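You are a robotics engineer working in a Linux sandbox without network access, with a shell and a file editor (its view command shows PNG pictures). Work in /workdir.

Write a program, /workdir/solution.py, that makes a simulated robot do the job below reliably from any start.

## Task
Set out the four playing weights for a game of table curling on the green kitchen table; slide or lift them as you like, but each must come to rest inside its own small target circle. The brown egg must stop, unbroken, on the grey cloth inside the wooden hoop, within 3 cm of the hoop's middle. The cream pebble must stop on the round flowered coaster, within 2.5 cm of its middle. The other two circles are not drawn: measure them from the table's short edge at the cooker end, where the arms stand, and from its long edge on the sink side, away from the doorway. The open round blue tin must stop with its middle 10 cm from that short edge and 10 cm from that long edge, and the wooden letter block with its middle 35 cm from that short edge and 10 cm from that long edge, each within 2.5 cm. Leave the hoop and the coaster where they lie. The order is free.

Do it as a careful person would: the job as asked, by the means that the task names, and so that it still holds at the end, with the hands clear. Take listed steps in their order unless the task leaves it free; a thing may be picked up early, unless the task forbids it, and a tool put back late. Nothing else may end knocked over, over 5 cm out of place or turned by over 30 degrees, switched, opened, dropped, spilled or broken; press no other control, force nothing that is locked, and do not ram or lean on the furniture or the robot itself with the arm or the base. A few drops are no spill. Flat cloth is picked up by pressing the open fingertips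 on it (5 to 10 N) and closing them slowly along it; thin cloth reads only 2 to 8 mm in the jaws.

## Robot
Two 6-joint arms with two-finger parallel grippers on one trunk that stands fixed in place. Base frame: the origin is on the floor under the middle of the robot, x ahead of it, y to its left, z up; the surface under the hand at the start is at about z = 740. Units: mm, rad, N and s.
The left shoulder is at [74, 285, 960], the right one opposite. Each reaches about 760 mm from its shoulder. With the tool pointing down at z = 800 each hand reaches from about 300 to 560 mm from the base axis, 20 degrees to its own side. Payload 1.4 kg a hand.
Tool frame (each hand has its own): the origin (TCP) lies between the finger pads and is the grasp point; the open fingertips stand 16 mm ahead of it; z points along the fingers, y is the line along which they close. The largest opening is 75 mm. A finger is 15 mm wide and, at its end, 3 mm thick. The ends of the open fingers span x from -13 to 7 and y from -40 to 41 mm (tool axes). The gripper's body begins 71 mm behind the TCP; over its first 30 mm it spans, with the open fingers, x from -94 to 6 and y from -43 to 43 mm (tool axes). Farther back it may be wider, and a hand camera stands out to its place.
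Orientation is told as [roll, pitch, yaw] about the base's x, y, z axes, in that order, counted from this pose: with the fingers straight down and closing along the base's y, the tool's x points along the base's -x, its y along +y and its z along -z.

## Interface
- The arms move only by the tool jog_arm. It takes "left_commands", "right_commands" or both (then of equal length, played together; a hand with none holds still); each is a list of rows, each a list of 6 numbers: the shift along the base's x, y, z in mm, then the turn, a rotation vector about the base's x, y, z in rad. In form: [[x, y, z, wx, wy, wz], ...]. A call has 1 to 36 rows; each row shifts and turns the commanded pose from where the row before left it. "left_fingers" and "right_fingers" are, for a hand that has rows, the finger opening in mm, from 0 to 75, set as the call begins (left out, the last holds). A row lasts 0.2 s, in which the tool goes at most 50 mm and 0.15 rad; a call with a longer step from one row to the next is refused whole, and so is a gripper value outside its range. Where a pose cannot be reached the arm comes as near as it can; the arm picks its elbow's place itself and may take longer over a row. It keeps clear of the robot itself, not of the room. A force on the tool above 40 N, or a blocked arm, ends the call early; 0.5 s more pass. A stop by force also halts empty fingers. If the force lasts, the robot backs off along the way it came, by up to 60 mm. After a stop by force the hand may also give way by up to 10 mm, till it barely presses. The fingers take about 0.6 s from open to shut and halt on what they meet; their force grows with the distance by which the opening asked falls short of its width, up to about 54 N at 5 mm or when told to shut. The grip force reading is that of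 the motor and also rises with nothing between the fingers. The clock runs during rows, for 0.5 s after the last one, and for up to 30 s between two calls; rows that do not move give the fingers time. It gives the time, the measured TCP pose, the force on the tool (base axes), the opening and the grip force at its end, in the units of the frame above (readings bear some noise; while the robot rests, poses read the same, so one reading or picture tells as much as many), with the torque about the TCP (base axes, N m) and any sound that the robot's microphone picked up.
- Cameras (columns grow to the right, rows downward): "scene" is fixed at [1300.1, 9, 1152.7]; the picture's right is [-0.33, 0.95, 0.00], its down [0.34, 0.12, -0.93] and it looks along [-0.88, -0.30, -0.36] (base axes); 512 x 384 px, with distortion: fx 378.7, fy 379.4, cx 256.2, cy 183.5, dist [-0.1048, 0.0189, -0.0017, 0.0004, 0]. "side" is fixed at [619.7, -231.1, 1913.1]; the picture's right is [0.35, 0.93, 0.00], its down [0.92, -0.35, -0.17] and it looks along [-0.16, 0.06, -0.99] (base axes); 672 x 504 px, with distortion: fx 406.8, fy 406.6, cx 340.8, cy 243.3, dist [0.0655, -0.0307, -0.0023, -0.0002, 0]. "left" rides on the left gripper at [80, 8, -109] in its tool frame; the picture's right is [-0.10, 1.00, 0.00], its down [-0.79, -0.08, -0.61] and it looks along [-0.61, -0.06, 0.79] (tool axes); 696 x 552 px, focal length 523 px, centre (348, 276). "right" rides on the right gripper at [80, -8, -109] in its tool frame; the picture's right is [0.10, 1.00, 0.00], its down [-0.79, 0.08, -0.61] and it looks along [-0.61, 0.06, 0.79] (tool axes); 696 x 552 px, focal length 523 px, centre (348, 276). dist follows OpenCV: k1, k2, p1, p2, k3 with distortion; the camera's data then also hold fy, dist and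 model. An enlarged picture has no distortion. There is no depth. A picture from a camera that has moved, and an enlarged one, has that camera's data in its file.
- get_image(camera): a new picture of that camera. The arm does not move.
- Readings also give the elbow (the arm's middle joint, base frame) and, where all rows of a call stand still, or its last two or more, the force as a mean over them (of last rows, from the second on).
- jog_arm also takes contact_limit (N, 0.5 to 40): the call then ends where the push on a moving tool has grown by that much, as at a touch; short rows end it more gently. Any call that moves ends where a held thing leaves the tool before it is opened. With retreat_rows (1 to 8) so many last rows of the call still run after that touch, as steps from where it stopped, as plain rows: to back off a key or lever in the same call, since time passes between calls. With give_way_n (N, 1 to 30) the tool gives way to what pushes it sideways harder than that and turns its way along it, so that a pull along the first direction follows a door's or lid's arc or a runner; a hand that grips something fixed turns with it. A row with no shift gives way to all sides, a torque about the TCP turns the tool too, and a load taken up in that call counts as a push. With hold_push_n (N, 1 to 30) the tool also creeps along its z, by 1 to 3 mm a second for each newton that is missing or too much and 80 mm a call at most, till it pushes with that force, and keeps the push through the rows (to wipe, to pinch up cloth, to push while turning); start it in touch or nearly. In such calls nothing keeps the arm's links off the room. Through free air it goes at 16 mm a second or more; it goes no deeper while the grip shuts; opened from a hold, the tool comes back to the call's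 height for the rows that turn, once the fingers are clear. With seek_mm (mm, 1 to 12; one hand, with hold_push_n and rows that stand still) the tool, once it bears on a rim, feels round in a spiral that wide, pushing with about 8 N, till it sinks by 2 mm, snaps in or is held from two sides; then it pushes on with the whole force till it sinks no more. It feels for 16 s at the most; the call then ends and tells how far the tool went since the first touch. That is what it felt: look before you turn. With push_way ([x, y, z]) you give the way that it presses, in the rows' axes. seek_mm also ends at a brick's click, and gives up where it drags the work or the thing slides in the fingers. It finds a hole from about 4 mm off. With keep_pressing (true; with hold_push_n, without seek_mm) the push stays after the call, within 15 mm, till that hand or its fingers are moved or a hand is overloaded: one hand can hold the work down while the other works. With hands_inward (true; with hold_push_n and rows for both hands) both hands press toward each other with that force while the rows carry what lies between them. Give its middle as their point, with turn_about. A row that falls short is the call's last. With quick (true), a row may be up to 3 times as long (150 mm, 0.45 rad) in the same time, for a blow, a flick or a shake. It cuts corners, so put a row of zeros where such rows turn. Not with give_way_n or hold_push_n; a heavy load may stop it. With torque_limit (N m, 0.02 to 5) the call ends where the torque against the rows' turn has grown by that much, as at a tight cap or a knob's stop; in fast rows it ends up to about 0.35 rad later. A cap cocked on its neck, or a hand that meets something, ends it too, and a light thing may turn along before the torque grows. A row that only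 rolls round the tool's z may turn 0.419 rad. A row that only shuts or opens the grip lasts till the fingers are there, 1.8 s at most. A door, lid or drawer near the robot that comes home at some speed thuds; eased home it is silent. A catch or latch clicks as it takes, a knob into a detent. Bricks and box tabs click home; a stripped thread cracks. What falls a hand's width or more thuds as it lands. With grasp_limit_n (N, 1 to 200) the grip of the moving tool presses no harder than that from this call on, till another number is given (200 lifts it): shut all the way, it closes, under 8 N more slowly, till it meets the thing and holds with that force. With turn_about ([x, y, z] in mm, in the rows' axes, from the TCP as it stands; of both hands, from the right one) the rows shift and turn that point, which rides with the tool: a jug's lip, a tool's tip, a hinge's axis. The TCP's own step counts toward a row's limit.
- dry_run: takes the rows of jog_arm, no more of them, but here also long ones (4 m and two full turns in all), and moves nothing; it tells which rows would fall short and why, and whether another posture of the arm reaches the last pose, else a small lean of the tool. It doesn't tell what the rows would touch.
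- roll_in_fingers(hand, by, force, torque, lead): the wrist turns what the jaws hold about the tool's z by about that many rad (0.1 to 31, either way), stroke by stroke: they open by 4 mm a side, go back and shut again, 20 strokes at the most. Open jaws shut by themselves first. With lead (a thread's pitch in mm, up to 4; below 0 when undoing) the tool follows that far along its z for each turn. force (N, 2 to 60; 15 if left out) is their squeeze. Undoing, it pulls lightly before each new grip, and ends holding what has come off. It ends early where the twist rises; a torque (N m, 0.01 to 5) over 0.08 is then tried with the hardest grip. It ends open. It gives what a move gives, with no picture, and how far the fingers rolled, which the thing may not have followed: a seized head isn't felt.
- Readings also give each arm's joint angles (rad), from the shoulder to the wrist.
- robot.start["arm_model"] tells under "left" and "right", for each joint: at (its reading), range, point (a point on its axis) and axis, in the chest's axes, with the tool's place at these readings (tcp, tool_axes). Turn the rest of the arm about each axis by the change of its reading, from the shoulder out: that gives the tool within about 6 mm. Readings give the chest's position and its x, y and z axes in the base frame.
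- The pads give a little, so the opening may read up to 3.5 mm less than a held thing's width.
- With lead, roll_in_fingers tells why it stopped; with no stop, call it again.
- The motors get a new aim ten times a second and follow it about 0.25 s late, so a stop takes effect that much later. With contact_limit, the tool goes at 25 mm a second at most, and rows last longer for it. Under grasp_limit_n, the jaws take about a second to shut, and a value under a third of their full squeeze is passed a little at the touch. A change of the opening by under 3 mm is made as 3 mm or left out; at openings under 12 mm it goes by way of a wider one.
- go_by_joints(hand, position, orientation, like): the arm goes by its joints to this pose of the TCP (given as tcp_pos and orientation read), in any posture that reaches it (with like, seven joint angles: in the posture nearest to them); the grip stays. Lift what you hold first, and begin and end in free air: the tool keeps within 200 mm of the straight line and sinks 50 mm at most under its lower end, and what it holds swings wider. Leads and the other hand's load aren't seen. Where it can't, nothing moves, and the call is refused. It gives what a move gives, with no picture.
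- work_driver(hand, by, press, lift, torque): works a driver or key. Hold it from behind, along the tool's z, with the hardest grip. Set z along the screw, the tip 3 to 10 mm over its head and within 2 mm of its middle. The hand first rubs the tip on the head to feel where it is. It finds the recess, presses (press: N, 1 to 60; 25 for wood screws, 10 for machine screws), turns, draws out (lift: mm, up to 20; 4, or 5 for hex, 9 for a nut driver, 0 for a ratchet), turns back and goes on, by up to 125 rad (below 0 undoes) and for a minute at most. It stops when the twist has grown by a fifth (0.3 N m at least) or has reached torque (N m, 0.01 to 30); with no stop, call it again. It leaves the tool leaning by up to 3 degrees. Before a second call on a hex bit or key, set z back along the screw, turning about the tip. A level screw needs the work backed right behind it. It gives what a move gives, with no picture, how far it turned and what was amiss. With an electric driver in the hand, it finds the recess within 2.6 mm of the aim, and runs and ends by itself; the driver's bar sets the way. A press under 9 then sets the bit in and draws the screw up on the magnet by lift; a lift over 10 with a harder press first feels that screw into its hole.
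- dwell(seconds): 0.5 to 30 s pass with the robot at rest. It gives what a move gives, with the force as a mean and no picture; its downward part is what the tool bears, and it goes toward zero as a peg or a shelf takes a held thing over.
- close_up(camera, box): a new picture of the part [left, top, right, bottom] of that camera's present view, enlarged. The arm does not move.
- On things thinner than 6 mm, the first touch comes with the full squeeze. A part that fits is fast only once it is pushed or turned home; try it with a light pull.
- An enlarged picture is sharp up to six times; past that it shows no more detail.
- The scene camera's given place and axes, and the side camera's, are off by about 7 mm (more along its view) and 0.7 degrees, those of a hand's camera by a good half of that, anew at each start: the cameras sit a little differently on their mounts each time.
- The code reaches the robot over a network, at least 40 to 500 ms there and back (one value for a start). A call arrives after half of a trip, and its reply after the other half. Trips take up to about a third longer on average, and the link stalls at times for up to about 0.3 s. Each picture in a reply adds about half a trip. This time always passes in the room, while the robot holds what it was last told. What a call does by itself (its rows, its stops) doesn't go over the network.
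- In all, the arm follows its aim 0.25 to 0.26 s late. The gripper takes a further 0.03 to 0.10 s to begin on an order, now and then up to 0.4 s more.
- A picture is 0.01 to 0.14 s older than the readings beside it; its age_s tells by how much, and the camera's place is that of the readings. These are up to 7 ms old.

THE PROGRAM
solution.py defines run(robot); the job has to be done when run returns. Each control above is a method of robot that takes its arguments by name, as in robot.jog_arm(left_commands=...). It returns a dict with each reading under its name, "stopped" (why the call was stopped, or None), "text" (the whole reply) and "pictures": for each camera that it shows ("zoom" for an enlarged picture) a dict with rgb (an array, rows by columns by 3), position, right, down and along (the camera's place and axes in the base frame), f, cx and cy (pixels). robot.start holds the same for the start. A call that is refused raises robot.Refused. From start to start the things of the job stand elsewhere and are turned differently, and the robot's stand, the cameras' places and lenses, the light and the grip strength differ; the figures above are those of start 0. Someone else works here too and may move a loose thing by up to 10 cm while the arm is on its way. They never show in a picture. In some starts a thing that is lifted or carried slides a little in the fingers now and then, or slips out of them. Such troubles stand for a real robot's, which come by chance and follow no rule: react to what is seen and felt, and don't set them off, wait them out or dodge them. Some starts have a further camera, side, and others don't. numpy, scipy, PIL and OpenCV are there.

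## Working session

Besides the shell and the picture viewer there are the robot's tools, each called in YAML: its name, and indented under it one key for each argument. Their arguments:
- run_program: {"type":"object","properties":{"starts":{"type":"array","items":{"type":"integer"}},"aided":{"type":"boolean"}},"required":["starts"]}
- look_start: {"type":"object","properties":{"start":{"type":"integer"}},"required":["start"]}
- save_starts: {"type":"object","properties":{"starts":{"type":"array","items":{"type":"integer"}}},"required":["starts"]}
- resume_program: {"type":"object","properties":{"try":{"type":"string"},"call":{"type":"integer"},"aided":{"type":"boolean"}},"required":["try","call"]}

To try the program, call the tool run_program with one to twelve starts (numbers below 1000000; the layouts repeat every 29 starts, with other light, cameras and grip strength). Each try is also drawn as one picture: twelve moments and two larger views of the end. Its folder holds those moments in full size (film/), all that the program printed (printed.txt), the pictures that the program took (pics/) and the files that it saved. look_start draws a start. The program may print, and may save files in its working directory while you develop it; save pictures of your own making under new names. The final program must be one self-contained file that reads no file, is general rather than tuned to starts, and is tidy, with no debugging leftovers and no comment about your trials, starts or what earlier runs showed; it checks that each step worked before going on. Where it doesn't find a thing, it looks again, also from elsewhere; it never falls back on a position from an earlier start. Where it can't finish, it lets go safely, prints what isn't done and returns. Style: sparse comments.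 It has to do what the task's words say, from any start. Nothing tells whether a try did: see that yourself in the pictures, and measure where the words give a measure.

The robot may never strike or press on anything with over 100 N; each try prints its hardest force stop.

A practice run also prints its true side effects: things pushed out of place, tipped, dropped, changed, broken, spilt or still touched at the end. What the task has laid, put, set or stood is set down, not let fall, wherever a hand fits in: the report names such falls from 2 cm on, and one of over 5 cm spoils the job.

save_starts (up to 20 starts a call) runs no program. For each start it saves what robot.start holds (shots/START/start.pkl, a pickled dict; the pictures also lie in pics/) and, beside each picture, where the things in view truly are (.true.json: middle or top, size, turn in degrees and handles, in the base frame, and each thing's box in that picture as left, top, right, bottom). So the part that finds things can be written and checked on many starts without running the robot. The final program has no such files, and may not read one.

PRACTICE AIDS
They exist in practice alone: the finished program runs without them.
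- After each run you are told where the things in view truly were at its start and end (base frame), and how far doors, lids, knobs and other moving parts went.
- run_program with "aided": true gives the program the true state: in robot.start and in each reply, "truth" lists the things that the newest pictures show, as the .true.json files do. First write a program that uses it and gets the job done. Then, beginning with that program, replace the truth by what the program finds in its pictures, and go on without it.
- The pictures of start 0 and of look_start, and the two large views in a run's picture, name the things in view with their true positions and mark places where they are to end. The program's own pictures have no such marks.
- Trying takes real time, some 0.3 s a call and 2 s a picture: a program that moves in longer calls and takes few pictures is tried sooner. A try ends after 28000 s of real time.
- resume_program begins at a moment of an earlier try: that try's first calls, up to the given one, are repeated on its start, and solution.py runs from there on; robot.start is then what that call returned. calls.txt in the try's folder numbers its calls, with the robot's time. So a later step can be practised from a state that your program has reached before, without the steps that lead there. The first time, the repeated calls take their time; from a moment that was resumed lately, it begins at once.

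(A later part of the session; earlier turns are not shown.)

```bash
cd /workdir && cat src/c_arm.py src/d_find.py
```

```text
# ---------------------------------------------------------------- the arms

JOINT_SPREAD = np.radians([0.7, 0.7, 0.9, 3.0, 3.0, 3.0])
MAP_SPREAD = np.array([8.0, 8.0, 1.0])
LOCAL_SPREAD = np.r_[np.full(3, 1.5), np.full(3, 0.005)]
SIGHT_SPREAD = np.r_[np.full(3, 0.7), np.full(3, 0.003)]
FINGER_BALLS = np.array([(-9, 1.5, 12, 4), (3, 1.5, 12, 4), (-18, 2, -15, 6), (1, 2, -15, 6),
                         (-34, 7, -35, 9), (-2, 7, -35, 9), (-50, 11, -55, 12), (-5, 11, -55, 12)])
BODY_BALLS = np.array([(80, 0, -109, 17), (40, 0, -125, 17), (-74, 30, -90, 22), (-74, -30, -90, 22),
                       (-14, 42, -85, 20), (-14, -42, -85, 20), (-44, 0, -150, 45)])


def hand_balls(width):
    """The hand as balls in the tool frame: x, y, z and radius."""
    finger = FINGER_BALLS + [0, width / 2, 0, 0]
    return np.vstack([BODY_BALLS, finger, finger * [1, -1, 1, 1]])


class Calibration:
    """Learns how far a hand truly lies from its readings, as a Gaussian process over postures.

    A posture is the six joint angles and the load in kg; an error is a shift and a turn.
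    """

    def __init__(self, base):
        self.base, self.postures, self.errors = base, np.empty((0, 7)), np.empty(0)
        self.joint_offsets, self.map_shift = np.zeros(6), np.zeros(3)

    def causes(self, postures):
        """Errors made by joint offsets, sag, small shifts and (last four) the map's own place and scale."""
        rows = []
        for *q, load in postures:
            tcp, axes = forward(self.base, np.array(q))
            moved, turned = forward(self.base, q + 1e-4 * np.eye(6))
            jacobian = np.vstack([(moved - tcp).T, turn_vector(turned @ axes.T).T]) / 1e-4
            shifts = np.column_stack([1.5 * axes, 1.5 * np.eye(3), np.diag(MAP_SPREAD), (tcp - [400, 0, 650]) / 150])
            rows.append(np.hstack([jacobian * JOINT_SPREAD, jacobian * jacobian[2] * load * 4e-5,
                                   np.vstack([shifts, 0 * shifts])]))
        return np.vstack(rows)

    @staticmethod
    def local(first, second):
        gap = norm((np.array(first)[:, None] - np.array(second)) / [0.5, 0.5, 0.5, 0.5, 0.5, 1.0, 0.3])
        return np.kron(np.exp(-0.5 * gap**2), np.diag(LOCAL_SPREAD**2))

    def covariance(self, postures, causes):
        return causes @ causes.T + self.local(postures, postures) + np.diag(np.tile(SIGHT_SPREAD**2, len(postures)))

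    def learn(self, posture, error):
        self.postures, self.errors = np.vstack([self.postures, posture]), np.r_[self.errors, error]
        self.known_causes = self.causes(self.postures)
        self.precision = np.linalg.inv(self.covariance(self.postures, self.known_causes))
        strengths = self.known_causes.T @ self.precision @ self.errors
        self.joint_offsets, self.map_shift = JOINT_SPREAD * strengths[:6], MAP_SPREAD * strengths[-4:-1]

    def expect(self, posture):
        """The likely error at a posture, and a square root of its covariance."""
        causes = self.causes([posture])
        mean, doubt = np.zeros(6), self.covariance([posture], causes) + np.diag(LOCAL_SPREAD**2)
        if len(self.postures):
            link = causes @ self.known_causes.T + self.local([posture], self.postures)
            mean = link @ self.precision @ self.errors
            doubt -= link @ self.precision @ link.T
        return mean, np.linalg.cholesky(doubt)


class Arm:
    """One arm. `tcp` and `axes` are its readings; its moves are given in true places."""

    def __init__(self, robot, side):
        self.robot, self.side, self.load = robot, side, 0.0
        self.base = np.array([60.0, 300.0 * SIDE[side], 960.0])
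        self.calibration = Calibration(self.base)
        self.note(robot.start)
        picture = robot.start["pictures"][side]
        self.eye_axes = axes_of(picture) @ self.axes
        self.eye = self.stated_eye = (picture["position"] - self.tcp) @ self.axes

    def note(self, reply):
        self.tcp = np.array(reply[f"{self.side}_tcp_pos"], float)
        self.axes = Rotation.from_euler("xyz", reply[f"{self.side}_orientation"]).as_matrix() @ tool_axes(0.0)
        self.width = reply[f"{self.side}_grip_width"]

    def joints(self):
        return inverse(self.base, self.tcp, self.axes)

    def joints_for(self, tcp, axes):
        return inverse(self.base, tcp - self.calibration.map_shift, axes) - self.calibration.joint_offsets

    def pose(self):
        error = self.calibration.expect(np.r_[self.joints(), self.load])[0]
        return self.tcp + error[:3], turn(error[3:]) @ self.axes

    def readings_for(self, tcp, axes):
        error = self.calibration.expect(np.r_[self.joints_for(tcp, axes), self.load])[0]
        return tcp - error[:3], turn(-error[3:]) @ axes

    def balls(self):
        """The arm's bulk as balls in the room."""
        tcp, axes = self.pose()
        hand, joints = hand_balls(self.width), skeleton(self.base, self.joints())
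        links = np.linspace(joints[:-1], joints[1:], 7).reshape(-1, 3)
        return np.vstack([lifted(links, 58), lifted(tcp + hand[:, :3] @ axes.T, hand[:, 3] + 12)])

    def shoot(self):
        """A hand picture with the arm's state at that moment."""
        picture = self.robot.get_image(camera=self.side)["pictures"][self.side]
        self.axes = axes_of(picture).T @ self.eye_axes
        self.tcp = picture["position"] - self.axes @ self.stated_eye
        return picture, copy.copy(self)

    def jog(self, rows, fingers=None, **options):
        """Plays rows; tells whether they all ran."""
        if fingers is not None:
            options[f"{self.side}_fingers"] = fingers
        for first in range(0, len(rows), 36):
            reply = self.robot.jog_arm(**{f"{self.side}_commands": rows[first:first + 36].tolist()}, **options)
            self.note(reply)
            if reply["stopped"] or "out of reach" in reply["text"]:
                return False
        return True

    def set_fingers(self, width, squeeze=20.0):
        self.jog(np.zeros((2, 6)), width, grasp_limit_n=squeeze)

    def follow(self, readings, pace, fingers=None, **options):
        """Passes smoothly through poses given as readings, at up to `pace` mm a row."""
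        tcp, axes = map(np.array, zip((self.tcp, self.axes), *readings))

        def steps(tcp, axes):
            return np.hstack([np.diff(tcp, axis=0), turn_vector(axes[1:] @ axes[:-1].swapaxes(1, 2))])

        shift, spin = np.split(steps(tcp, axes), 2, axis=1)
        clock = np.r_[0, np.maximum(norm(shift) / pace, norm(spin) / min(0.14, pace / 200) + 1e-3).cumsum()]
        t = np.linspace(0, 1, int(1.3 * clock[-1]) + 2)
        times = (0.4 * t + 0.6 * t * t * (3 - 2 * t)).clip(0, 1) * clock[-1]
        tcp = np.column_stack([np.interp(times, clock, column) for column in tcp.T])
        return self.jog(steps(tcp, Slerp(clock, Rotation.from_matrix(axes))(times).as_matrix()), fingers, **options)

    def settle(self, tcp, axes, pace, tolerance, tries=4, **options):
        """Goes straight to a pose and makes up for the soft joints.

        Returns what is left of the way: ahead, sideways and up, as is the tolerance.
        """
        target = self.readings_for(tcp, axes)
        frame = about(2, bearing(axes[:, 1]) - np.pi / 2)
        for _ in range(tries):
            if (np.abs((target[0] - self.tcp) @ frame) < tolerance).all() or not self.follow([target], pace, **options):
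                break
        return (target[0] - self.tcp) @ frame


class HandView(View):
    """A hand camera's picture, with the gripper masked."""

    def __init__(self, arm, picture, state):
        self.arm, self.state, self.posture = arm, state, np.r_[state.joints(), state.load]
        self.lens, self.free = lens_of(picture), np.ones(picture["rgb"].shape[:2], np.uint8)
        self.place, self.axes = arm.eye, arm.eye_axes
        free = self.free.copy()
        free[int(self.project(np.array([(FINGER_FACE_X, y, -64.0) for y in (-40, 40)]))[:, 1].min()):] = 0
        for sign in (-1, 1):
            corners = np.array([[(x, sign * (state.width / 2 + y), z) for x in (FINGER_FACE_X, back) for y in (0, thick)]
                                for z, thick, back in zip(FINGER_Z, FINGER_THICK, FINGER_BACK_X)])
            for section in range(len(corners) - 1):
                free &= ~self.cover(corners[section:section + 2].reshape(-1, 3), 7)
        super().__init__(picture["rgb"], self.lens, self.place, self.axes, free)
        self.set_error(arm.calibration.expect(self.posture)[0])

    def set_error(self, error):
        self.error, tool = error, turn(error[3:]) @ self.state.axes
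        self.place, self.axes = self.state.tcp + error[:3] + tool @ self.arm.eye, self.arm.eye_axes @ tool.T


def align(scene, hand_views):
    """Fits the scene camera and the hand views to each other; returns the hand views that fit."""
    place, axes = scene.place, scene.axes
    groups = [[view for view in hand_views if view.arm.side == side] for side in SIDE]
    groups = [group for group in groups if group]
    roots = []
    for group in groups:
        calibration, postures = group[0].arm.calibration, [view.posture for view in group]
        roots.append(np.linalg.cholesky(calibration.covariance(postures, calibration.causes(postures)[:, :-4])))

    def pose_views(errors):
        scene.place = place + errors[:3] * [4, 4, 10] @ axes
        scene.axes = axes @ turn(errors[3:6] * 0.008)
        rest = errors[6:]
        for group, root in zip(groups, roots):
            for view, error in zip(group, (root @ rest[:len(root)]).reshape(-1, 6)):
                view.set_error(error)
            rest = rest[len(root):]

    views, errors = [*hand_views, scene], np.zeros(6 + 6 * len(hand_views))
    for step, half, reach, tolerance in ((3, 48, 75, 7), (2.5, 36, 30, 4), (1.5, 27, 8, 2)):
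        grid = Grid((80, -800), (1100, 800), step)
        patterns = [pattern(view, grid, step) for view in views]
        links = [(views[i], views[j], agreeing(match(patterns[i], patterns[j], grid, half, reach), tolerance, 10))
                 for j in range(len(views)) for i in range(j)]
        links = [link for link in links if len(link[2])]
        if not links:
            return []
        errors, misses = adjust(pose_views, errors, links)
    good = np.split(misses < 2, np.cumsum([len(link[2]) for link in links])[:-1])
    return [view for view in hand_views if sum(ok.sum() for link, ok in zip(links, good) if view in link[:2]) >= 20]


# ---------------------------------------------------------------- the table and the things on it

ROOM = Grid((80, -800), (1200, 800), 2)


class Table:
    """The table's top; its own x runs from the cooker end, its y from the sink side."""

    def __init__(self, views):
        points, normals, weights, cloth, top = [], [], [], False, False
        for view in views:
            green, seen = view.flatten(view.green * ramp(view.bright, -0.8, -0.5), ROOM)
            seen = cv2.erode(seen.astype(np.uint8), disc(3)) > 0
            trust = 1 / np.maximum(view.coarseness(ROOM.xy), 2)
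            slope = np.stack(np.gradient(-blur(green, 1.5))[::-1], -1)
            edge = seen & (norm(slope) > 0.08)
            facing_away = (slope * (ROOM.xy - view.place[:2])).sum(-1) > 0
            points.append(ROOM.xy[edge])
            normals.append(bearing(slope[edge]))
            weights.append((norm(slope) * trust * np.where(facing_away, 1, 0.15))[edge])
            green = seen & (cv2.erode(green, disc(4)) > 0.5)
            cloth |= green
            top |= green & (norm(ROOM.xy - view.place[:2]) < view.place[2] - TABLE_Z)
        points, normals, weights = map(np.concatenate, (points, normals, weights))
        cloth, top = ROOM.xy[cloth][::7], ROOM.xy[top][::7]

        def side(angle):
            along = np.abs(wrap(normals - angle)) < 0.2
            votes, bins = np.histogram(points[along] @ polar(angle), 1500, (-1500, 1500), weights=weights[along])
            votes = ndimage.gaussian_filter1d(votes, 1.5)
            for area, share in ((top, 0.95), (cloth, 0.72)):
                votes[bins[1:] < np.quantile(area @ polar(angle), share)] = 0
            return votes.max(), bins[votes.argmax()] + 1

        quarters = np.arange(4) * np.pi / 2
        angle = 0.0
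        for steps in (np.arange(0, 90, 1.5), np.arange(-1.5, 1.5, 0.15)):
            angle = max(angle + np.radians(steps), key=lambda a: sum(side(a + k)[0] for k in quarters))
        votes, reach = np.array([side(angle + k) for k in quarters]).T
        extent = np.percentile(cloth @ polar(angle + quarters).T, 99.7, axis=0)
        reach = np.where(votes > 5, reach, extent)
        lengths = reach + np.roll(reach, 2)
        end = min((k for k in range(4) if lengths[k] == lengths.max()), key=lambda k: reach[(k + 2) % 4] * -1)
        sink = (end - 1) % 4
        self.axes = -polar(angle + quarters[[end, sink]])
        self.corner = -reach[[end, sink]] @ self.axes
        self.size = lengths[[end, sink]]
        self.certainty = votes[[end, sink]].min()

    def place(self, own):
        return self.corner + np.asarray(own) @ self.axes

    def inset(self, xy):
        """How far inside the nearest edge a point lies."""
        own = (xy - self.corner) @ self.axes.T
        return np.minimum(own, self.size - own).min(-1)


class ClothMap:
    """The cloth's pattern, to which new hand views are fitted."""

    def __init__(self, views, table):
        corners = table.place(table.size * [[0, 0], [0, 1], [1, 0], [1, 1]])
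        self.levels = []
        for step, half, reach, tolerance in ((2.5, 30, 30, 4), (1.5, 21, 8, 2)):
            grid = Grid(corners.min(0) - 40, corners.max(0) + 40, step)
            on_table, total, weight = table.inset(grid.xy) > 4, 0.0, 0.0
            for view in views:
                values, known = pattern(view, grid, step, on_table)
                trust = known / np.maximum(view.coarseness(grid.xy), 1)**2
                total, weight = total + trust * values, weight + trust
            merged = (total / (weight + 1e-9)).astype(np.float32), (weight > 0).astype(np.float32)
            self.levels.append((grid, on_table, merged, half, reach, tolerance))

    def fit(self, view):
        """Corrects the view's pose; tells whether the pattern was recognised."""
        mean, root = view.arm.calibration.expect(view.posture)
        errors, recognised = np.zeros(6), False
        for grid, on_table, merged, half, reach, tolerance in self.levels:
            pairs = agreeing(match(pattern(view, grid, grid.step, on_table), merged, grid, half, reach), tolerance, 8)
            recognised = False
            if len(pairs):
                errors, misses = adjust(lambda e: view.set_error(mean + root @ e), errors, [(view, None, pairs)])
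                recognised = (misses < 1.5).sum() >= 8 and norm(errors) < 12
        if not recognised:
            view.set_error(mean)
        return recognised


def ellipsoid(length, width, height):
    around, up = np.meshgrid(np.linspace(0, 2 * np.pi, 48), np.linspace(-1.5, 1.5, 21))
    points = np.dstack([polar(around, np.cos(up)), np.sin(up) + 1]).reshape(-1, 3)
    return points * [length, width, height] / 2


def turned(*profile):
    """A round body from its (width, height) pairs."""
    return np.vstack([lifted(polar(np.linspace(0, 2 * np.pi, 48), width / 2), float(z)) for width, z in profile])


def cube(size):
    return np.array([(x, y, z) for x in (-0.5, 0.5) for y in (-0.5, 0.5) for z in (0, 1)]) * size


def spots(length, width, z):
    """Points spread evenly over a level ellipse."""
    count = np.arange(48)
    return lifted(polar(count * 2.39996, np.sqrt((count + 0.5) / 48)) * [length / 2, width / 2], z)


def egg_colours(view):
    red = cv2.dilate(ramp(view.warm, 0.6, 0.75), disc(6))
    brown = ramp(view.warm, 0.12, 0.24) * (1 - red) * ramp(view.bright, -1.7, -1.3)
    return brown, brown


def pebble_colours(view):
    lines = cv2.morphologyEx(view.bright, cv2.MORPH_BLACKHAT, disc(5))
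    smooth = ramp(cv2.dilate(lines, disc(3)), 0.22, 0.1)
    plain = ramp(view.warm, 0.19, 0.13) * ramp(view.warm, -0.06, -0.02) * ramp(view.blue, 0.15, 0.08)
    cream = plain * ramp(view.pale, 0.05, 0.22) * ramp(view.bright, -1.3, -0.9)
    return (0.4 * plain + 0.6 * cream) * ramp(lines, 0.3, 0.12), cream * smooth


def block_colours(view):
    washed_out = ramp(view.smooth[..., 1], 235, 250) * ramp(view.pale, 0.05, 0.15)
    wood = np.maximum(ramp(view.warm, 0.07, 0.16) * ramp(view.warm, 0.6, 0.42), 0.6 * washed_out)
    letter = ramp(cv2.morphologyEx(view.warm, cv2.MORPH_TOPHAT, disc(16)), 0.15, 0.35) * ramp(view.warm, 0.3, 0.5)
    return wood, 2.2 * letter


def tin_colours(view):
    return cv2.dilate(ramp(view.blue, 0.05, 0.3), disc(1)), ramp(view.pale, 0.1, 0.25) * ramp(view.blue, 0.25, 0.1)


def coaster_colours(view):
    return ramp(view.warm, 0.06, 0.16), 6 * ramp(view.blue, 0.13, 0.3)


def hoop_colours(view):
    return ramp(view.warm, 0.09, 0.2), ramp(view.pale, 0.2, 0.35) * ramp(view.blue, 0.3, 0.2)


def bowl_colours(view):
    blue = ramp(view.blue, 0.1, 0.3)
    return 0.5 + 0.5 * blue, 1.5 * blue


def mug_colours(view):
    smooth = ramp(cv2.dilate(cv2.morphologyEx(view.bright, cv2.MORPH_BLACKHAT, disc(5)), disc(6)), 0.35, 0.2)
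    plain = ramp(view.warm, 0.28, 0.2) * ramp(view.warm, -0.04, 0.0) * ramp(view.bright, -1.7, -1.3)
    glaze = ramp(view.warm, -0.03, 0.04) * ramp(view.pale, 0.03, 0.14) * ramp(view.blue, -0.08, -0.18)
    return plain, plain * smooth * glaze


class Thing:
    """A thing's shape and looks, and where it was last seen.

    `colours` rates a view's pixels as its rim and as its face; `enough` is the likeness at which it
    counts as found; `period` is the turn after which it looks the same; `skirt` is room kept for what sticks out of it.
    """

    def __init__(self, name, body, face, colours, enough, period=0.0, skirt=0.0):
        self.name, self.body, self.face, self.colours = name, body, face, colours
        self.enough, self.period, self.skirt = enough, period, skirt
        self.length, self.width, self.height = np.ptp(body, axis=0)
        self.xy, self.yaw, self.base_z = None, 0.0, TABLE_Z

    def posed(self, points, xy=None, yaw=None):
        xy, yaw = (self.xy, self.yaw) if xy is None else (xy, yaw)
        return points @ about(2, yaw).T + lifted(xy, self.base_z)

    def posts(self):
        """The thing as upright cylinders: x, y, radius and top."""
        spread = (self.length - self.width) / 2
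        radius = norm(self.body[:, :2]).max() - spread + self.skirt
        ends = [self.xy + polar(self.yaw, along) for along in ((-spread, spread) if spread > 1 else (0,))]
        return [(*xy, radius, self.base_z + self.height + self.skirt / 2) for xy in ends]

    def layers(self, view):
        if self.name not in view.cache:
            rim, face = self.colours(view)
            view.cache[self.name] = np.dstack([view.light, view.warm, view.pale, rim]), face
        return view.cache[self.name]

    def outline(self, view, xy, yaw):
        """Points along the outline as the view sees it, and their outward normals."""
        body = self.posed(self.body, xy, yaw)
        loop = body[cv2.convexHull(view.project(body).astype(np.float32), returnPoints=False)[:, 0]]
        loop = np.vstack([loop, loop[:1]])
        run = np.r_[0, norm(np.diff(view.project(loop), axis=0)).cumsum()]
        before, points, after = (np.column_stack([np.interp((np.arange(48) + lead) * run[-1] / 48, run, c, period=run[-1])
                                                  for c in loop.T]) for lead in (0.2, 0.5, 0.8))
        normals = np.cross(after - before, points - view.place)
        normals *= np.sign(np.sum(normals * (points - body.mean(0))))
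        return points, normals / (norm(normals)[:, None] + 1e-9)

    def likeness(self, views, xy, yaw, shifts, gap):
        """How well the thing, at each shift from this pose, explains the views (0 to 1)."""
        total, weight, shifts = 0.0, 0.25, lifted(shifts, 0.0)[:, None]
        for view in views:
            depth = (self.posed(self.body, xy, yaw) - view.place) @ view.axes[2]
            if depth.min() < 10:
                continue
            points, normals = self.outline(view, xy, yaw)
            if not view.sample(view.free, points[None])[1].any():
                continue
            rim, face = self.layers(view)
            pixel = depth.mean() / view.lens[0, 0]
            (inner, inner_seen), (outer, outer_seen) = (
                view.sample(rim, points + shifts + normals * sign * max(gap, 1.5 * pixel)) for sign in (-1, 1))
            seen = inner_seen & outer_seen
            contrast = norm((inner - outer)[..., :3] * [1, 2.5, 1.5])
            edge = (inner[..., 3] * contrast / (contrast + 0.15) * seen).sum(1) / (seen.sum(1) + 1)
            filling, face_seen = view.sample(face, self.posed(self.face, xy, yaw) + shifts)
            filling = np.minimum(((filling * face_seen).sum(1) + 1) / (face_seen.sum(1) + 2), 1)
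            share = seen.mean() * min(1, 1 / pixel)
            total, weight = total + share * edge * filling, weight + share
        return total / weight + np.zeros(len(shifts))

    def settle(self, views, xy, yaw, stages):
        """Moves a pose uphill; a stage is (step in mm, turns to try)."""
        for step, turns in stages:
            shifts = Grid((-3.5 * step,) * 2, (4 * step,) * 2, step).xy.reshape(-1, 2)
            yaws = yaw + (turns if self.period else np.zeros(1))
            scores = np.array([self.likeness(views, xy, angle, shifts, max(step, 1.3)) for angle in yaws])
            best = np.maximum(scores - 0.93 * scores.max(), 0) + 1e-12
            xy = xy + best.sum(0) @ shifts / best.sum()
            yaw = yaws[scores.max(1).argmax()] if step > 2 else best.sum(1) @ yaws / best.sum()
        return scores.max(), xy, yaw

    def hints(self, views, grid, allowed, count):
        """Places at which rim and face have the right colours."""
        ring = disc((self.width / 2 - 1) / grid.step).astype(np.float32)
        ring[2:-2, 2:-2] -= disc(len(ring) // 2 - 2)
        kernels = ring, disc(self.face[:, 1].max() / grid.step).astype(np.float32)
        total, weight = 0.0, 0.3
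        for view in views:
            rim, face = self.layers(view)
            flat, seen = view.flatten(np.dstack([rim[..., 3], face]), grid, self.base_z + self.face[0, 2])
            seen = seen.astype(np.float32)
            shares = [cv2.filter2D(seen, -1, kernel / kernel.sum()) for kernel in kernels]
            rim, face = (np.minimum(cv2.filter2D(flat[..., k] * seen, -1, kernel / kernel.sum()) / (shares[k] + 0.05), 1)
                         for k, kernel in enumerate(kernels))
            total, weight = total + rim * face * shares[0], weight + shares[0]
        score = blur(total / weight, 1) * allowed
        peaks = (score == ndimage.maximum_filter(score, int(25 / grid.step))) & (score > 0.05)
        return list(grid.xy[peaks][np.argsort(-score[peaks])[:count]])

    def search(self, views, starts):
        """The best pose near any of these places, with its likeness."""
        all_round = np.arange(0, self.period or 1, np.pi / 12)
        stages = [(9, all_round)] * int(self.height > 60) + [(4, all_round)]
        rough = sorted((self.settle(views, xy, 0.0, stages) for xy in starts), key=lambda fit: -fit[0])
        stages = [(2, np.linspace(-0.26, 0.26, 7)), (0.7, np.linspace(-0.1, 0.1, 5))]
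        fits = [self.settle(views, xy, yaw, stages) for _, xy, yaw in rough[:4]]
        return max(fits, key=lambda fit: fit[0], default=(0.0, None, 0.0))


def make_things():
    return {thing.name: thing for thing in (
        Thing("bowl", turned((70, 0), (118, 22), (142, 46), (150, 68)), spots(90, 90, 22), bowl_colours, 0.15, skirt=15),
        Thing("mug", turned((78, 0), (78, 95)), spots(64, 64, 78), mug_colours, 0.24, skirt=28),
        Thing("hoop", turned((132, 0), (132, 8)), spots(96, 96, 5), hoop_colours, 0.3),
        Thing("coaster", turned((90, 0), (90, 4)), spots(70, 70, 4), coaster_colours, 0.15),
        Thing("tin", turned((66, 0), (66, 16)), spots(44, 44, 14), tin_colours, 0.17),
        Thing("egg", ellipsoid(56, 43, 42), spots(44, 32, 21), egg_colours, 0.42, np.pi),
        Thing("block", cube(36), spots(24, 24, 36), block_colours, 0.18, np.pi / 2),
        Thing("pebble", ellipsoid(85, 57, 42), spots(66, 42, 26), pebble_colours, 0.38, np.pi))}
```

```bash
cd /workdir && cat src/e_plan.py src/f_job.py
```

```text
# ---------------------------------------------------------------- planning

YAWS = np.radians(np.arange(-180, 180, 10))
LEANS = np.radians([-12, 0, 10, 20, 28, 35, 41, 46, 50, 53])
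HOVER = 85.0
CARRY_HEIGHTS = (16.0, 30.0, 58.0)
ROBOT_POSTS = [(160 - 1e5, 0, 1e5, 840), (60, 300, 68, 1050), (60, -300, 68, 1050), (0, 0, 60, 2000)]


def clearance(tcp, axes, balls, posts):
    x, y, z = np.moveaxis(tcp[..., None] + axes @ balls[:, :3].T, -2, 0)
    gaps = np.full(x.shape, 1e3)
    for post_x, post_y, radius, top in posts:
        beside, above = np.hypot(x - post_x, y - post_y) - radius, z - top
        gaps = np.minimum(gaps, np.where((beside > 0) & (above > 0), np.hypot(beside, above), np.maximum(beside, above)))
    return (gaps - balls[:, 3]).min(-1)


def barrier(room, least, ample, price):
    return np.where(room < least, np.inf, price * ramp(room, ample, least)**2)


class Grip:
    """A way to hold a thing: the arm, its lean, and how far short of the thing's middle."""

    def __init__(self, arm, thing, lean, short):
        self.arm, self.thing, self.lean, self.short = arm, thing, lean, short
        low = thing.height < 30
        self.pad = np.array([-2.0, 0.0, 9.0 if low else 6 * np.sin(lean)])
        self.level = 11.0 if low else 22.0
        self.price = 1.5 * (lean / 0.5)**2 + 4 * ramp(lean, 0.6, 1.0) + (lean < 0) + short / 4

    def pose(self, xy, yaw, base_z, back=0.0):
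        """The tool's pose with the thing there, or drawn back from it."""
        axes = tool_axes(yaw, self.lean)
        tcp = lifted(xy - polar(yaw, self.short), base_z + self.level) - axes @ self.pad
        return tcp - back * tool_axes(yaw, 0.75 * self.lean)[..., 2], axes

    def cost(self, xy, yaw, base_z, posts):
        """The cost of taking or leaving the thing there; infinite where that can't be done."""
        room, gap = np.inf, np.inf
        for back in (HOVER, HOVER / 3, 0.0):
            tcp, axes = self.pose(xy, yaw, base_z, back)
            q = self.arm.joints_for(tcp, axes)
            room = np.minimum(room, joint_room(q) + 0.04 * back / HOVER)
            gap = np.minimum(gap, clearance(tcp, axes, hand_balls(OPEN), posts))
        over_table = clearance(tcp, axes, BODY_BALLS[:1], [(0, 0, 1e5, TABLE_Z)])
        return (barrier(room, 0.07, 0.25, 4) + barrier(gap, 1, 18, 10) + barrier(over_table, 6, 20, 3)
                + 0.4 * q[..., 5]**2 + q[..., 4]**2)

    def best_pick(self, posts):
        thing = self.thing
        yaws = thing.yaw + YAWS
        skew = np.abs(wrap(YAWS, thing.period)) if thing.period else 0 * YAWS
        if thing.name == "egg":
            skew = np.minimum(skew / 3, 0.3)
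        cost = self.cost(thing.xy, yaws, thing.base_z, posts) + barrier(-skew, -0.4, 0, 6)
        return cost.min(), yaws[cost.argmin()]

    def best_place(self, goal, base_z, posts):
        """The cheapest way to leave the thing at the goal, or a little off it."""
        misses = np.vstack([[0, 0], *(polar(bearing(self.arm.base[:2] - goal) + YAWS[::6], far) for far in (5, 10, 15))])
        cost = self.cost(goal + misses[:, None], YAWS, base_z, posts) + (norm(misses)[:, None] / 3)**1.7
        miss, yaw = np.unravel_index(cost.argmin(), cost.shape)
        return cost.min(), goal + misses[miss], YAWS[yaw]

    def route(self, start, end, table, posts):
        """Poses that carry the thing low and clear of the others; `start` and `end` are (xy, yaw, base_z)."""
        thing, base = self.thing, self.arm.base[:2]
        middle = (start[0] + end[0]) / 2
        vias = np.vstack([middle, middle + Grid((-320, -320), (320, 320), 40).xy.reshape(-1, 2)])[:, None]
        t = np.linspace(0, 1, 31)[:, None]
        xy = (1 - t)**2 * start[0] + 2 * t * (1 - t) * (2 * vias - middle) + t**2 * end[0]
        first, last = (wrap(yaw - bearing(spot - base)) for spot, yaw, _ in (start, end))
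        yaw = bearing(xy - base) + first + t[:, 0] * (last - first)
        length = norm(np.diff(xy, axis=1)).sum(1)
        inset = table.inset(xy)
        off_table = ramp(inset.min(1) - min(inset[0, 0], inset[0, -1], 50), 0, -20)
        options = []
        for height in CARRY_HEIGHTS:
            base_z = max(start[2], end[2]) + height
            tcp, axes = self.pose(xy, yaw, base_z)
            gap = clearance(tcp, axes, hand_balls(thing.width), posts)
            for x, y, radius, top in posts:
                if top > base_z - 10:
                    gap = np.minimum(gap, norm(xy - [x, y]) - radius - norm(thing.body[:, :2]).max())
            ends = np.maximum(ramp(norm(xy - start[0]), 50, 0) * ramp(gap[0, 0], 25, -25),
                              ramp(norm(xy - end[0]), 50, 0) * ramp(gap[0, -1], 25, -25))
            room = joint_room(self.arm.joints_for(tcp, axes))[:, 2:-2].min(1)
            cost = (length / 200 + height / 4 + 40 * off_table + barrier(room, -0.05, 0.15, 20)
                    + 60 * ramp((gap + 50 * ends).min(1), 25, -15)**2)
            options.append((cost.min(), tcp[cost.argmin()], axes[cost.argmin()]))
        return min(options, key=lambda option: option[0])


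def is_free(thing, xy, posts, margin):
    reach = norm(thing.body[:, :2]).max() + margin
    return np.all([norm(xy - [x, y]) > radius + reach for x, y, radius, _ in posts], axis=0)


def plan_move(thing, goal, base_z, arms, table, posts):
    """The next leg of a thing's way: its cost, grip, yaw for the pick, and stopover (xy, yaw) if any.

    A stopover serves to change hands or lean, or to wait while the goal is taken.
    """
    shorts = (0, 8, 16, 23) if thing.length > 80 else (0, 6)
    grips = [Grip(arm, thing, lean, short) for arm in arms for lean in LEANS for short in shorts if lean > 0.6 or not short]
    picks = [grip.best_pick(posts) for grip in grips]
    places = [grip.best_place(goal, base_z, posts)[0] for grip in grips]
    taken = not is_free(thing, goal, [post for post in posts if TABLE_Z + 10 < post[3] < TABLE_Z + 60], 2)
    legs = [(grip.price + pick + place + (np.inf if taken else 0), grip, yaw, None)
            for grip, (pick, yaw), place in zip(grips, picks, places)]
    if min(leg[0] for leg in legs) > 9:
        stops = Grid((200, -600), (750, 600), 35).xy.reshape(-1, 2)
        stops = stops[(table.inset(stops) > 70) & is_free(thing, stops, posts, 25) & (norm(stops - thing.xy) > 60)]
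        stops = stops[np.argsort(norm(stops - thing.xy) + norm(stops - goal))[:70], None]
        costs = [grip.cost(stops, YAWS, TABLE_Z, posts) if min(pick, place) < np.inf else np.inf
                 for grip, (pick, _), place in zip(grips, picks, places)]
        onward = np.full((len(stops), len(YAWS)), 60.0)
        for grip, cost, place in zip(grips, costs, places):
            onward = np.minimum(onward, grip.price + cost + place + 60 * taken)
        turns = range(0, len(YAWS), round(thing.period / (YAWS[1] - YAWS[0])) or 1)
        onward = np.min([np.roll(onward, k, axis=1) for k in turns], axis=0)
        onward += 7 + (norm(stops - thing.xy) + norm(stops - goal) - norm(goal - thing.xy)) / 200
        for grip, cost, (pick, yaw) in zip(grips, costs, picks):
            total = grip.price + pick + cost + onward
            stop, end_yaw = np.unravel_index(total.argmin(), total.shape)
            legs.append((total.min(), grip, yaw, (stops[stop, 0], YAWS[end_yaw])))
    return min(legs, key=lambda leg: leg[0])


# ---------------------------------------------------------------- the job

SQUEEZE = {"pebble": 45.0, "egg": 7.5, "tin": 16.0, "block": 20.0}
MASS = {"pebble": 0.3, "egg": 0.06, "tin": 0.06, "block": 0.03}
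MATS = {"pebble": "coaster", "egg": "hoop"}
MAT_TOP = TABLE_Z + 4
CIRCLES = {"tin": (100, 100), "block": (350, 100)}
EDGE_ALLOWANCE = np.array([5.0, 7.0])
WELL_PLACED = 13.0


class Job:
    def __init__(self, robot):
        self.arms = [Arm(robot, side) for side in SIDE]
        self.scene, self.things = SceneCamera(robot), make_things()
        self.table = self.cloth = None
        self.tries = dict.fromkeys(SQUEEZE, 0)
        self.leeway = dict.fromkeys(SQUEEZE, WELL_PLACED)

    def known(self, *but):
        return [thing for thing in self.things.values() if thing.xy is not None and thing.name not in but]

    def posts(self, name=None):
        """What a hand must keep clear of while it deals with this thing."""
        return ROBOT_POSTS + [post for thing in self.known(name, MATS.get(name)) for post in thing.posts()]

    def goal(self, name):
        if name in MATS:
            return self.things[MATS[name]].xy, MAT_TOP
        return self.table.place(CIRCLES[name] - EDGE_ALLOWANCE), TABLE_Z

    def miss(self, name):
        xy, goal = self.things[name].xy, self.goal(name)[0]
        return np.inf if xy is None or goal is None else norm(xy - goal)

    # ---- moving the empty hand

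    def travel(self, arm, tcp, axes, fingers):
        """Swings the hand over everything on the table to a pose."""
        posts = self.posts() + [(0, 0, 1e5, TABLE_Z + 45)]
        t = np.linspace(0, 1, 21)[1:, None]
        for _ in range(3):
            start, paths = arm.joints(), []
            line = start + t * (inverse(arm.base, *arm.readings_for(tcp, axes)) - start)
            for rise in (0.0, 0.08, 0.16, 0.3):
                path = forward(arm.base, line - rise * np.sqrt(4 * t * (1 - t)) * np.eye(6)[1])
                paths.append((np.minimum(clearance(*path, hand_balls(OPEN), posts), 35).mean() - 4 * rise, path))
            if arm.follow(zip(*max(paths, key=lambda option: option[0])[1]), 45, fingers):
                break
        return norm(arm.pose()[0] - tcp) < 30

    def park(self, arm):
        yaw = 0.75 * SIDE[arm.side]
        tcp = lifted(arm.base[:2] + polar(yaw, 250), 980.0)
        if norm(arm.tcp - tcp) > 60:
            self.travel(arm, tcp, tool_axes(yaw), None)

    def visit(self, arm, tcp, axes, fingers):
        self.park(self.arms[1 - self.arms.index(arm)])
        return self.travel(arm, tcp, axes, fingers)

    def face(self, arm, spot, roll, distance):
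        """Brings the hand's camera to bear on a spot of the table; tells whether that worked."""
        axes = tool_axes(bearing(spot - arm.base[:2]) + roll, LEANS[1:])
        tcp = lifted(spot, TABLE_Z) - axes @ [30 - 0.42 * distance, 0, distance]
        possible = ((joint_room(arm.joints_for(tcp, axes)) > 0.08) & (tcp[:, 2] > TABLE_Z + 125)
                    & (clearance(tcp, axes, hand_balls(0), self.posts()) > 15))
        return possible.any() and self.visit(arm, tcp[possible][0], axes[possible][0], 0)

    # ---- looking

    def look(self, arm, held=None):
        """A hand view fitted to the cloth; the arm learns from it."""
        view = HandView(arm, *arm.shoot())
        if held:
            view = view.without([held.posed(held.body)], 25)
        bare = view.without([thing.posed(thing.body) for thing in self.known()], 12)
        if self.cloth.fit(bare):
            arm.calibration.learn(bare.posture, bare.error)
            view.set_error(arm.calibration.expect(view.posture)[0])
        return view

    def overview(self):
        around = polar(YAWS[::9], 110)
        spots_seen = [thing.xy + around for thing in self.known("mug", "bowl")]
        return self.scene_view(lifted(np.vstack(spots_seen + [self.table.place([250, 250]) + around]), TABLE_Z))

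    def scene_view(self, points):
        view = self.scene.view(points)
        view.mask_balls(np.vstack([arm.balls() for arm in self.arms]))
        return view

    def locate(self, thing, views, radius=np.inf, ignore_under=0.0):
        """Finds a thing at its last place, or else within `radius` of it; tells whether it was found."""
        partner = {**MATS, **{mat: name for name, mat in MATS.items()}}.get(thing.name)
        if thing.height < 10:
            views = [view.without([other.posed(other.body) for other in self.known("hoop", "coaster")]) for view in views]
        likeness, xy, yaw = thing.search(views, [] if thing.xy is None else [thing.xy])
        if likeness < thing.enough * 1.15 and radius:
            allowed = self.table.inset(ROOM.xy) > 0.25 * thing.width
            if thing.xy is not None:
                allowed &= norm(ROOM.xy - thing.xy) < radius
            for other in self.known(thing.name, partner, "mug"):
                allowed &= norm(ROOM.xy - other.xy) > other.width / 2
            other = thing.search(views, thing.hints(views, ROOM, allowed, 16 if thing.name in ("pebble", "mug") else 5))
            if other[0] > 1.15 * likeness:
                likeness, xy, yaw = other
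        if likeness < thing.enough:
            return False
        if thing.xy is None or norm(xy - thing.xy) > ignore_under:
            thing.xy, thing.yaw = xy, thing.yaw + wrap(yaw - thing.yaw, thing.period or 1e-9)
        if thing.name in MATS:
            thing.base_z = MAT_TOP if self.miss(thing.name) < self.things[partner].width / 2 else TABLE_Z
        return True

    def scan(self, arm, middle):
        """Pictures all round a point above the table, and two of its far part."""
        way = middle - arm.base[:2]
        hub = lifted(arm.base[:2] + polar(bearing(way), np.clip(norm(way), 300, 380)), 950.0)
        shots = []
        for roll in np.linspace(1.85, -1.85, 5) * SIDE[arm.side]:
            self.visit(arm, hub, tool_axes(bearing(way) + roll), 0)
            shots.append(arm.shoot())
        for swing in np.array([-0.15, 0.3]) * SIDE[arm.side]:
            if self.face(arm, arm.base[:2] + polar(bearing(way) + swing, 590), 0.0, 230):
                shots.append(arm.shoot())
        arm.eye = fit_mount([picture for picture, _ in shots], arm.eye, arm.eye_axes)
        return [HandView(arm, *shot) for shot in shots]

    def survey(self):
        """Maps the cloth, measures the table and finds the things; tells whether the table was made out."""
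        for arm in self.arms:
            self.park(arm)
        green = self.scene.green_points()
        if (norm(green[:, :2]) < 750).sum() < 100:
            green = lifted(Grid((200, -400), (750, 400), 50).xy.reshape(-1, 2), TABLE_Z)
        middle = green[norm(green[:, :2]) < 750, :2].mean(0)
        scene, taken = self.scene_view(green), []
        for spread in (90, 280, -60):
            for arm in self.arms:
                taken += self.scan(arm, middle + [0, spread * SIDE[arm.side]])
            scene.place, scene.axes = self.scene.place, self.scene.axes
            fitted = align(scene, taken)
            if all(sum(view.arm is arm for view in fitted) >= 3 for arm in self.arms):
                self.table = Table([scene, *fitted])
                if self.table.certainty > 6:
                    break
        else:
            return False
        self.scene.place, self.scene.axes = scene.place, scene.axes
        for view in fitted:
            view.arm.calibration.learn(view.posture, view.error)
        views = [scene, *fitted]
        for thing in self.things.values():
            if self.locate(thing, views) and thing.name == "bowl":
                views = [view.without([thing.posed(thing.body * [1, 1, 1.3])]) for view in views]
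            for view in views:
                view.cache.clear()
        bodies = [thing.posed(thing.body) for thing in self.known()]
        self.cloth = ClothMap([view.without(bodies, 8) for view in views], self.table)
        return True

    def seek(self, thing):
        """Looks for a thing from above, first where it last was and then all over the table."""
        spots_to_see = self.table.place([(130, 150), (130, 450), (420, 450), (420, 150), (280, 300)])
        if thing.xy is not None:
            spots_to_see = [thing.xy, *sorted(spots_to_see, key=lambda spot: norm(spot - thing.xy))]
        for spot in spots_to_see:
            arm = min(self.arms, key=lambda arm: abs(norm(spot - arm.base[:2]) - 380))
            views = []
            for roll in (0.0, 0.9, -0.9):
                if self.face(arm, spot, roll, 190):
                    views += [self.look(arm)] if views else [self.overview(), self.look(arm)]
                    if self.locate(thing, views, np.inf if len(views) > 2 else 0):
                        return True
        thing.xy = None
        return False

    # ---- moving a weight

    def withdraw(self, grip):
        """Opens the fingers and draws the hand back."""
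        grip.arm.set_fingers(OPEN)
        grip.arm.load = 0.0
        tcp, axes = grip.arm.pose()
        back = -tool_axes(bearing(axes[:, 1]) - np.pi / 2, 0.75 * grip.lean)[:, 2]
        way = max(HOVER - (tcp[2] - TABLE_Z - 25) / back[2], 0)
        grip.arm.settle(tcp + way * back, axes, 20, 20)

    def line_up(self, grip, yaw):
        """Brings the open fingers to just above the thing; returns their yaw, or None if it isn't there."""
        arm, thing = grip.arm, grip.thing
        planned, skew = (thing.xy, thing.yaw), yaw - thing.yaw
        if not self.visit(arm, *grip.pose(thing.xy, yaw, thing.base_z, HOVER), OPEN):
            return None
        just_above = (thing.height - grip.level + 26 - grip.pad[2]) / np.cos(0.75 * grip.lean)
        tolerance = np.array([4, min((OPEN - thing.width) / 7, 3), 5])
        for _ in range(5):
            view = self.look(arm)
            if not (self.locate(thing, [view], 140) or self.locate(thing, [view, self.overview()], 140)):
                self.withdraw(grip)
                self.seek(thing)
                return None
            if norm(thing.xy - planned[0]) > 20 or abs(thing.yaw - planned[1]) > 0.45:
                break
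            pose = grip.pose(thing.xy, thing.yaw + skew, thing.base_z, just_above)
            if (np.abs(arm.settle(*pose, 0, 0, tries=0)) < 1.5 * tolerance).all():
                return thing.yaw + skew
            arm.settle(*pose, 15, tolerance)
        self.withdraw(grip)
        return None

    def take(self, grip, yaw):
        """Lowers the fingers round the thing and shuts them; tells whether it is held."""
        arm, thing = grip.arm, grip.thing
        left = arm.settle(*grip.pose(thing.xy, yaw, thing.base_z), 8, (4, 3, 2), tries=3)
        if left[2] > -6 and abs(left[0]) < 10:
            arm.set_fingers(0, SQUEEZE[thing.name])
            if self.holds(grip):
                arm.load = MASS[thing.name]
                return True
        return False

    @staticmethod
    def holds(grip):
        return 0.7 * grip.thing.width < grip.arm.width < min(grip.thing.length + 12, OPEN - 3)

    def carry(self, grip, start, end):
        """Carries the held thing to just above `end`; tells whether it is still held."""
        arm, thing = grip.arm, grip.thing
        _, tcp, axes = grip.route(start, end, self.table, self.posts(thing.name))
        arm.settle(tcp[0], axes[0], 10, (8, 8, 4))
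        legs = int(norm(np.diff(tcp, axis=0)).sum() // 130) + 1
        for leg in np.array_split(np.arange(1, len(tcp)), legs):
            if self.holds(grip):
                arm.follow([arm.readings_for(tcp[i], axes[i]) for i in leg], 22)
        tcp, axes = arm.pose()
        yaw = bearing(axes[:, 1]) - np.pi / 2
        pad = tcp + axes @ grip.pad
        thing.xy, thing.yaw = pad[:2] + polar(yaw, grip.short), thing.yaw + yaw - start[1]
        thing.base_z = pad[2] - grip.level
        return yaw

    def deliver(self, grip, yaw, stopover):
        """Carries the held thing to its goal or stopover and lowers it till it rests."""
        arm, thing = grip.arm, grip.thing
        start = end = (thing.xy, yaw, thing.base_z)
        overview = self.overview()
        for other in self.known(thing.name, "bowl"):
            self.locate(other, [overview], 130, ignore_under=15)
        for _ in range(3):
            goal, base_z = self.goal(thing.name)
            cost, *spot = grip.best_place(goal, base_z, self.posts(thing.name))
            if not stopover and cost == np.inf:
                break
            end = (*stopover, TABLE_Z) if stopover else (*spot, base_z)
            yaw = self.carry(grip, start, end)
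            if not self.holds(grip):
                return
            view = self.look(arm, thing)
            if stopover:
                break
            if thing.name in MATS:
                mat = self.things[MATS[thing.name]]
                self.locate(mat, [view], 0, 6) or self.locate(mat, [view, self.overview()], 130, 6)
            self.leeway[thing.name] = min(max(WELL_PLACED + self.tries[thing.name], norm(end[0] - goal) + 7), 21)
            if norm(self.goal(thing.name)[0] - goal) < 1 and norm(thing.xy - end[0]) < 25:
                break
            start = (thing.xy, yaw, end[2])
        arm.settle(*grip.pose(end[0], end[1], end[2] + 12), 10, (3, 3, 6))
        if self.holds(grip):
            arm.settle(*grip.pose(end[0], end[1], end[2] - 3), 4, (6, 6, 2), tries=3)
        thing.xy = end[0]

    def shift(self, grip, yaw, stopover):
        """One go at moving a weight, ending with a look at where it now lies."""
        thing = grip.thing
        yaw = self.line_up(grip, yaw)
        if yaw is None:
            return
        if self.take(grip, yaw):
            self.deliver(grip, yaw, stopover)
        self.withdraw(grip)
        thing.base_z = self.goal(thing.name)[1] if self.miss(thing.name) < 45 else TABLE_Z
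        view = self.look(grip.arm)
        if not (self.locate(thing, [view], 140) or self.seek(thing)):
            return
        if thing.name in MATS and not stopover:
            self.locate(self.things[MATS[thing.name]], [view], 0, 6)

    def pending(self):
        return [name for name in SQUEEZE if self.miss(name) > self.leeway[name]]

    def next_leg(self):
        legs = []
        for name in self.pending():
            if self.miss(name) < np.inf and self.tries[name] < 9:
                legs.append(plan_move(self.things[name], *self.goal(name), self.arms, self.table, self.posts(name)))
                if legs[-1][0] < 45 and self.tries[name] < 4:
                    return legs[-1]
        return min((leg for leg in legs if leg[0] < np.inf), key=lambda leg: leg[0], default=None)

    def inspect(self):
        """With the hands clear, makes sure that everything still lies where it was left."""
        for arm in self.arms:
            self.park(arm)
        overview = self.overview()
        for thing in self.known("mug", "bowl"):
            before = thing.xy
            if not self.locate(thing, [overview], 0, ignore_under=10) or thing.xy is not before:
                if thing.name in SQUEEZE or thing.name == "hoop":
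                    self.seek(thing)

    def work(self):
        if not self.survey():
            return
        for _ in range(3):
            for name in (*MATS.values(), *SQUEEZE):
                if self.things[name].xy is None:
                    self.seek(self.things[name])
            while leg := self.next_leg():
                self.shift(*leg[1:])
                self.tries[leg[1].thing.name] += 1
            self.inspect()
            if not self.pending():
                break


def run(robot):
    job = Job(robot)
    job.work()
    for arm in job.arms:
        job.park(arm)
    if job.cloth is None:
        print("Not done: the table's edges could not be made out, so nothing was moved.")
        return
    for name in job.pending():
        miss = job.miss(name)
        print(f"Not done: the {name}", "or its goal was not found." if miss == np.inf else f"is {miss:.0f} mm off its mark.")
```

```bash
cd /workdir && cat dev.py; ls runs | tail -20
```

```text
# ================================================================ DEV HOOKS (not in the final program)
import pickle, time, functools, traceback
np.set_printoptions(precision=1, suppress=True, linewidth=170)
NAMES=dict(egg='egg',pebble='pebble',block='alphabet block',tin='tin of silver polish',coaster='cork coaster',hoop='darning hoop',mug='mug',bowl='cereal bowl')
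D=dict(T={},job=None,t=0,log=[],views=[],last={})
def say(*a): D['log'].append(f"{D['t']:6.1f} "+' '.join(str(x) for x in a))
def tpos(t): return np.array(t.get('centre',t.get('top')),float)
def true_own(name):
    T=D['T']
    if NAMES[name] not in T or 'kitchen table' not in T: return None
    t=T['kitchen table']; R=about(2,np.radians(t['yaw'])); return ((tpos(T[NAMES[name]])-tpos(t))@R)[:2]*[1,-1]+[427.5,308.5]
class Spy:
    def __init__(s,r): s.r=r; s.start=r.start; s.Refused=r.Refused; s.take(r.start)
    def take(s,rep):
        for t in rep.get('truth') or []:
            o=D['T'].get(t['name'])
            if o and norm(tpos(o)-tpos(t))>4: say('   TRUTH',t['name'],tpos(o),'->',tpos(t),'tilt',t.get('tilt'))
            D['T'][t['name']]=t
        D['t']=rep.get('time',D['t'])
    def __getattr__(s,n):
        def call(**k):
            rep=getattr(s.r,n)(**k); s.take(rep)
            if n=='jog_arm':
                h='left' if 'left_commands' in k else 'right'; rows=np.array(k[h+'_commands']); p=np.array(rep[h+'_tcp_pos'])
                say('      jog',h[0],len(rows),rows[:,:3].sum(0),'went',p-D['last'].get(h,p),'F',rep[h+'_ft_force'],'w',rep[h+'_grip_width'],rep[h+'_gripper_force'],k.get(h+'_fingers',''))
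                D['last'][h]=p
                odd={a:b for a,b in rep.items() if not a.startswith(('left_','right_','chest','time','text','truth','pictures')) and b and 'joints allow' not in a}
                if odd: say('   ODD',odd)
            return rep
        return call
def hook(cls,name):
    def deco(f):
        old=getattr(cls,name); setattr(cls,name,lambda *a,**k:f(old,*a,**k))
    return deco
def vid(v):
    if 'id' not in v.__dict__ and id(v.rgb) not in D.setdefault('ids',{}):
        D['ids'][id(v.rgb)]=len(D['views']); D['views'].append(dict(rgb=v.rgb,lens=v.lens,place=v.place,axes=v.axes,free=np.packbits(v.free),uses=[]))
    return D['ids'][id(v.rgb)]
@hook(Thing,'search')
def _(old,s,views,starts):
    r=old(s,views,starts); D.setdefault('sc',[]).append(round(float(r[0]),2)); return r
@hook(Job,'locate')
def _(old,s,th,views,*a,**k):
    D['sc']=[]; b=th.xy; t=time.process_time(); r=old(s,th,views,*a,**k); tr=true_own(th.name); ids=[vid(v) for v in views]
    D.setdefault('locs',[]).append((th.name,ids,b,th.xy,th.yaw,th.base_z,r,tr))
    e='' if tr is None or th.xy is None else (th.xy-s.table.corner)@s.table.axes.T-tr
    say('   locate',th.name,'OK' if r else 'FAIL',D['sc'],'views',ids if len(ids)<6 else len(ids),'moved',None if b is None else th.xy-b,'err',e,'yaw %.0f'%np.degrees(th.yaw),'%.1fs'%(time.process_time()-t)); return r
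@hook(ClothMap,'fit')
def _(old,s,v):
    e=v.error; D['adj']=[]; r=old(s,v); say('   fit',r,D['adj'],(v.error-e)[:3],np.degrees((v.error-e)[3:])); return r
_adjust=adjust
def adjust(p,s,l):
    e,m=_adjust(p,s,l); D.setdefault('adj',[]).append((int((m<1.5).sum()),len(m),round(float(norm(e)),1))); return e,m
@hook(Job,'survey')
def _(old,s):
    D['job']=s; r=old(s); say('SURVEY',r,D['adj'],s.table and (s.table.size,round(s.table.certainty)),[(len(a.calibration.postures),a.eye,np.degrees(a.calibration.joint_offsets)) for a in s.arms],'cpu %.0f'%time.process_time()); return r
@hook(Job,'shift')
def _(old,s,g,yaw,stop):
    say('SHIFT',g.thing.name,g.arm.side,'lean %.0f'%np.degrees(g.lean),'short',g.short,'yaw %.0f'%np.degrees(yaw),g.thing.xy,'->',stop or s.goal(g.thing.name)[0])
    old(s,g,yaw,stop); say('DONE',g.thing.name,'miss %.1f'%s.miss(g.thing.name))
@hook(Job,'take')
def _(old,s,g,yaw):
    r=old(s,g,yaw); say('  TAKE',r,'width',g.arm.width,'left',g.pose(g.thing.xy,yaw,g.thing.base_z)[0]-g.arm.pose()[0]); return r
@hook(Grip,'route')
def _(old,s,a,b,*r):
    o=old(s,a,b,*r); say('  ROUTE cost %.1f'%o[0],'height %.0f'%(o[1][0,2]-s.pose(*a)[0][2]),'length %.0f'%norm(np.diff(o[1],axis=0)).sum()); return o
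@hook(Job,'seek')
def _(old,s,th):
    say('SEEK',th.name); r=old(s,th); say('SEEK',th.name,r); return r
@hook(Job,'inspect')
def _(old,s):
    say('INSPECT'); return old(s)
_run=run
def run(robot):
    try: _run(Spy(robot))
    except Exception: traceback.print_exc(); print(traceback.format_exc()[-900:])
    j=D['job']; L=D['log']
    open('trace.txt','w').write('\n'.join(L)+'\n')
    for v in D['views']: v['rgb']=cv2.imencode('.jpg',v['rgb'],[cv2.IMWRITE_JPEG_QUALITY,97,cv2.IMWRITE_JPEG_SAMPLING_FACTOR,cv2.IMWRITE_JPEG_SAMPLING_FACTOR_444])[1]
    pickle.dump(dict(views=D['views'],locs=D.get('locs'),table=j.table and j.table.__dict__),open('views.pkl','wb'))
    print('tries',list(j.tries.values()),'seeks',sum('SEEK' in l for l in L)//2,'fails',sum('FAIL' in l for l in L),'odd',sum('ODD' in l for l in L),'miss',[round(float(j.miss(n)),0) for n in SQUEEZE],'cpu %.0f'%time.process_time())
004_start8
005_start21
006_start1
007_start8
008_start0
008_start12
008_start13
008_start14
008_start17
008_start18
008_start2
008_start3
008_start4
008_start5
008_start7
008_start9
009_start8
010_start0
```

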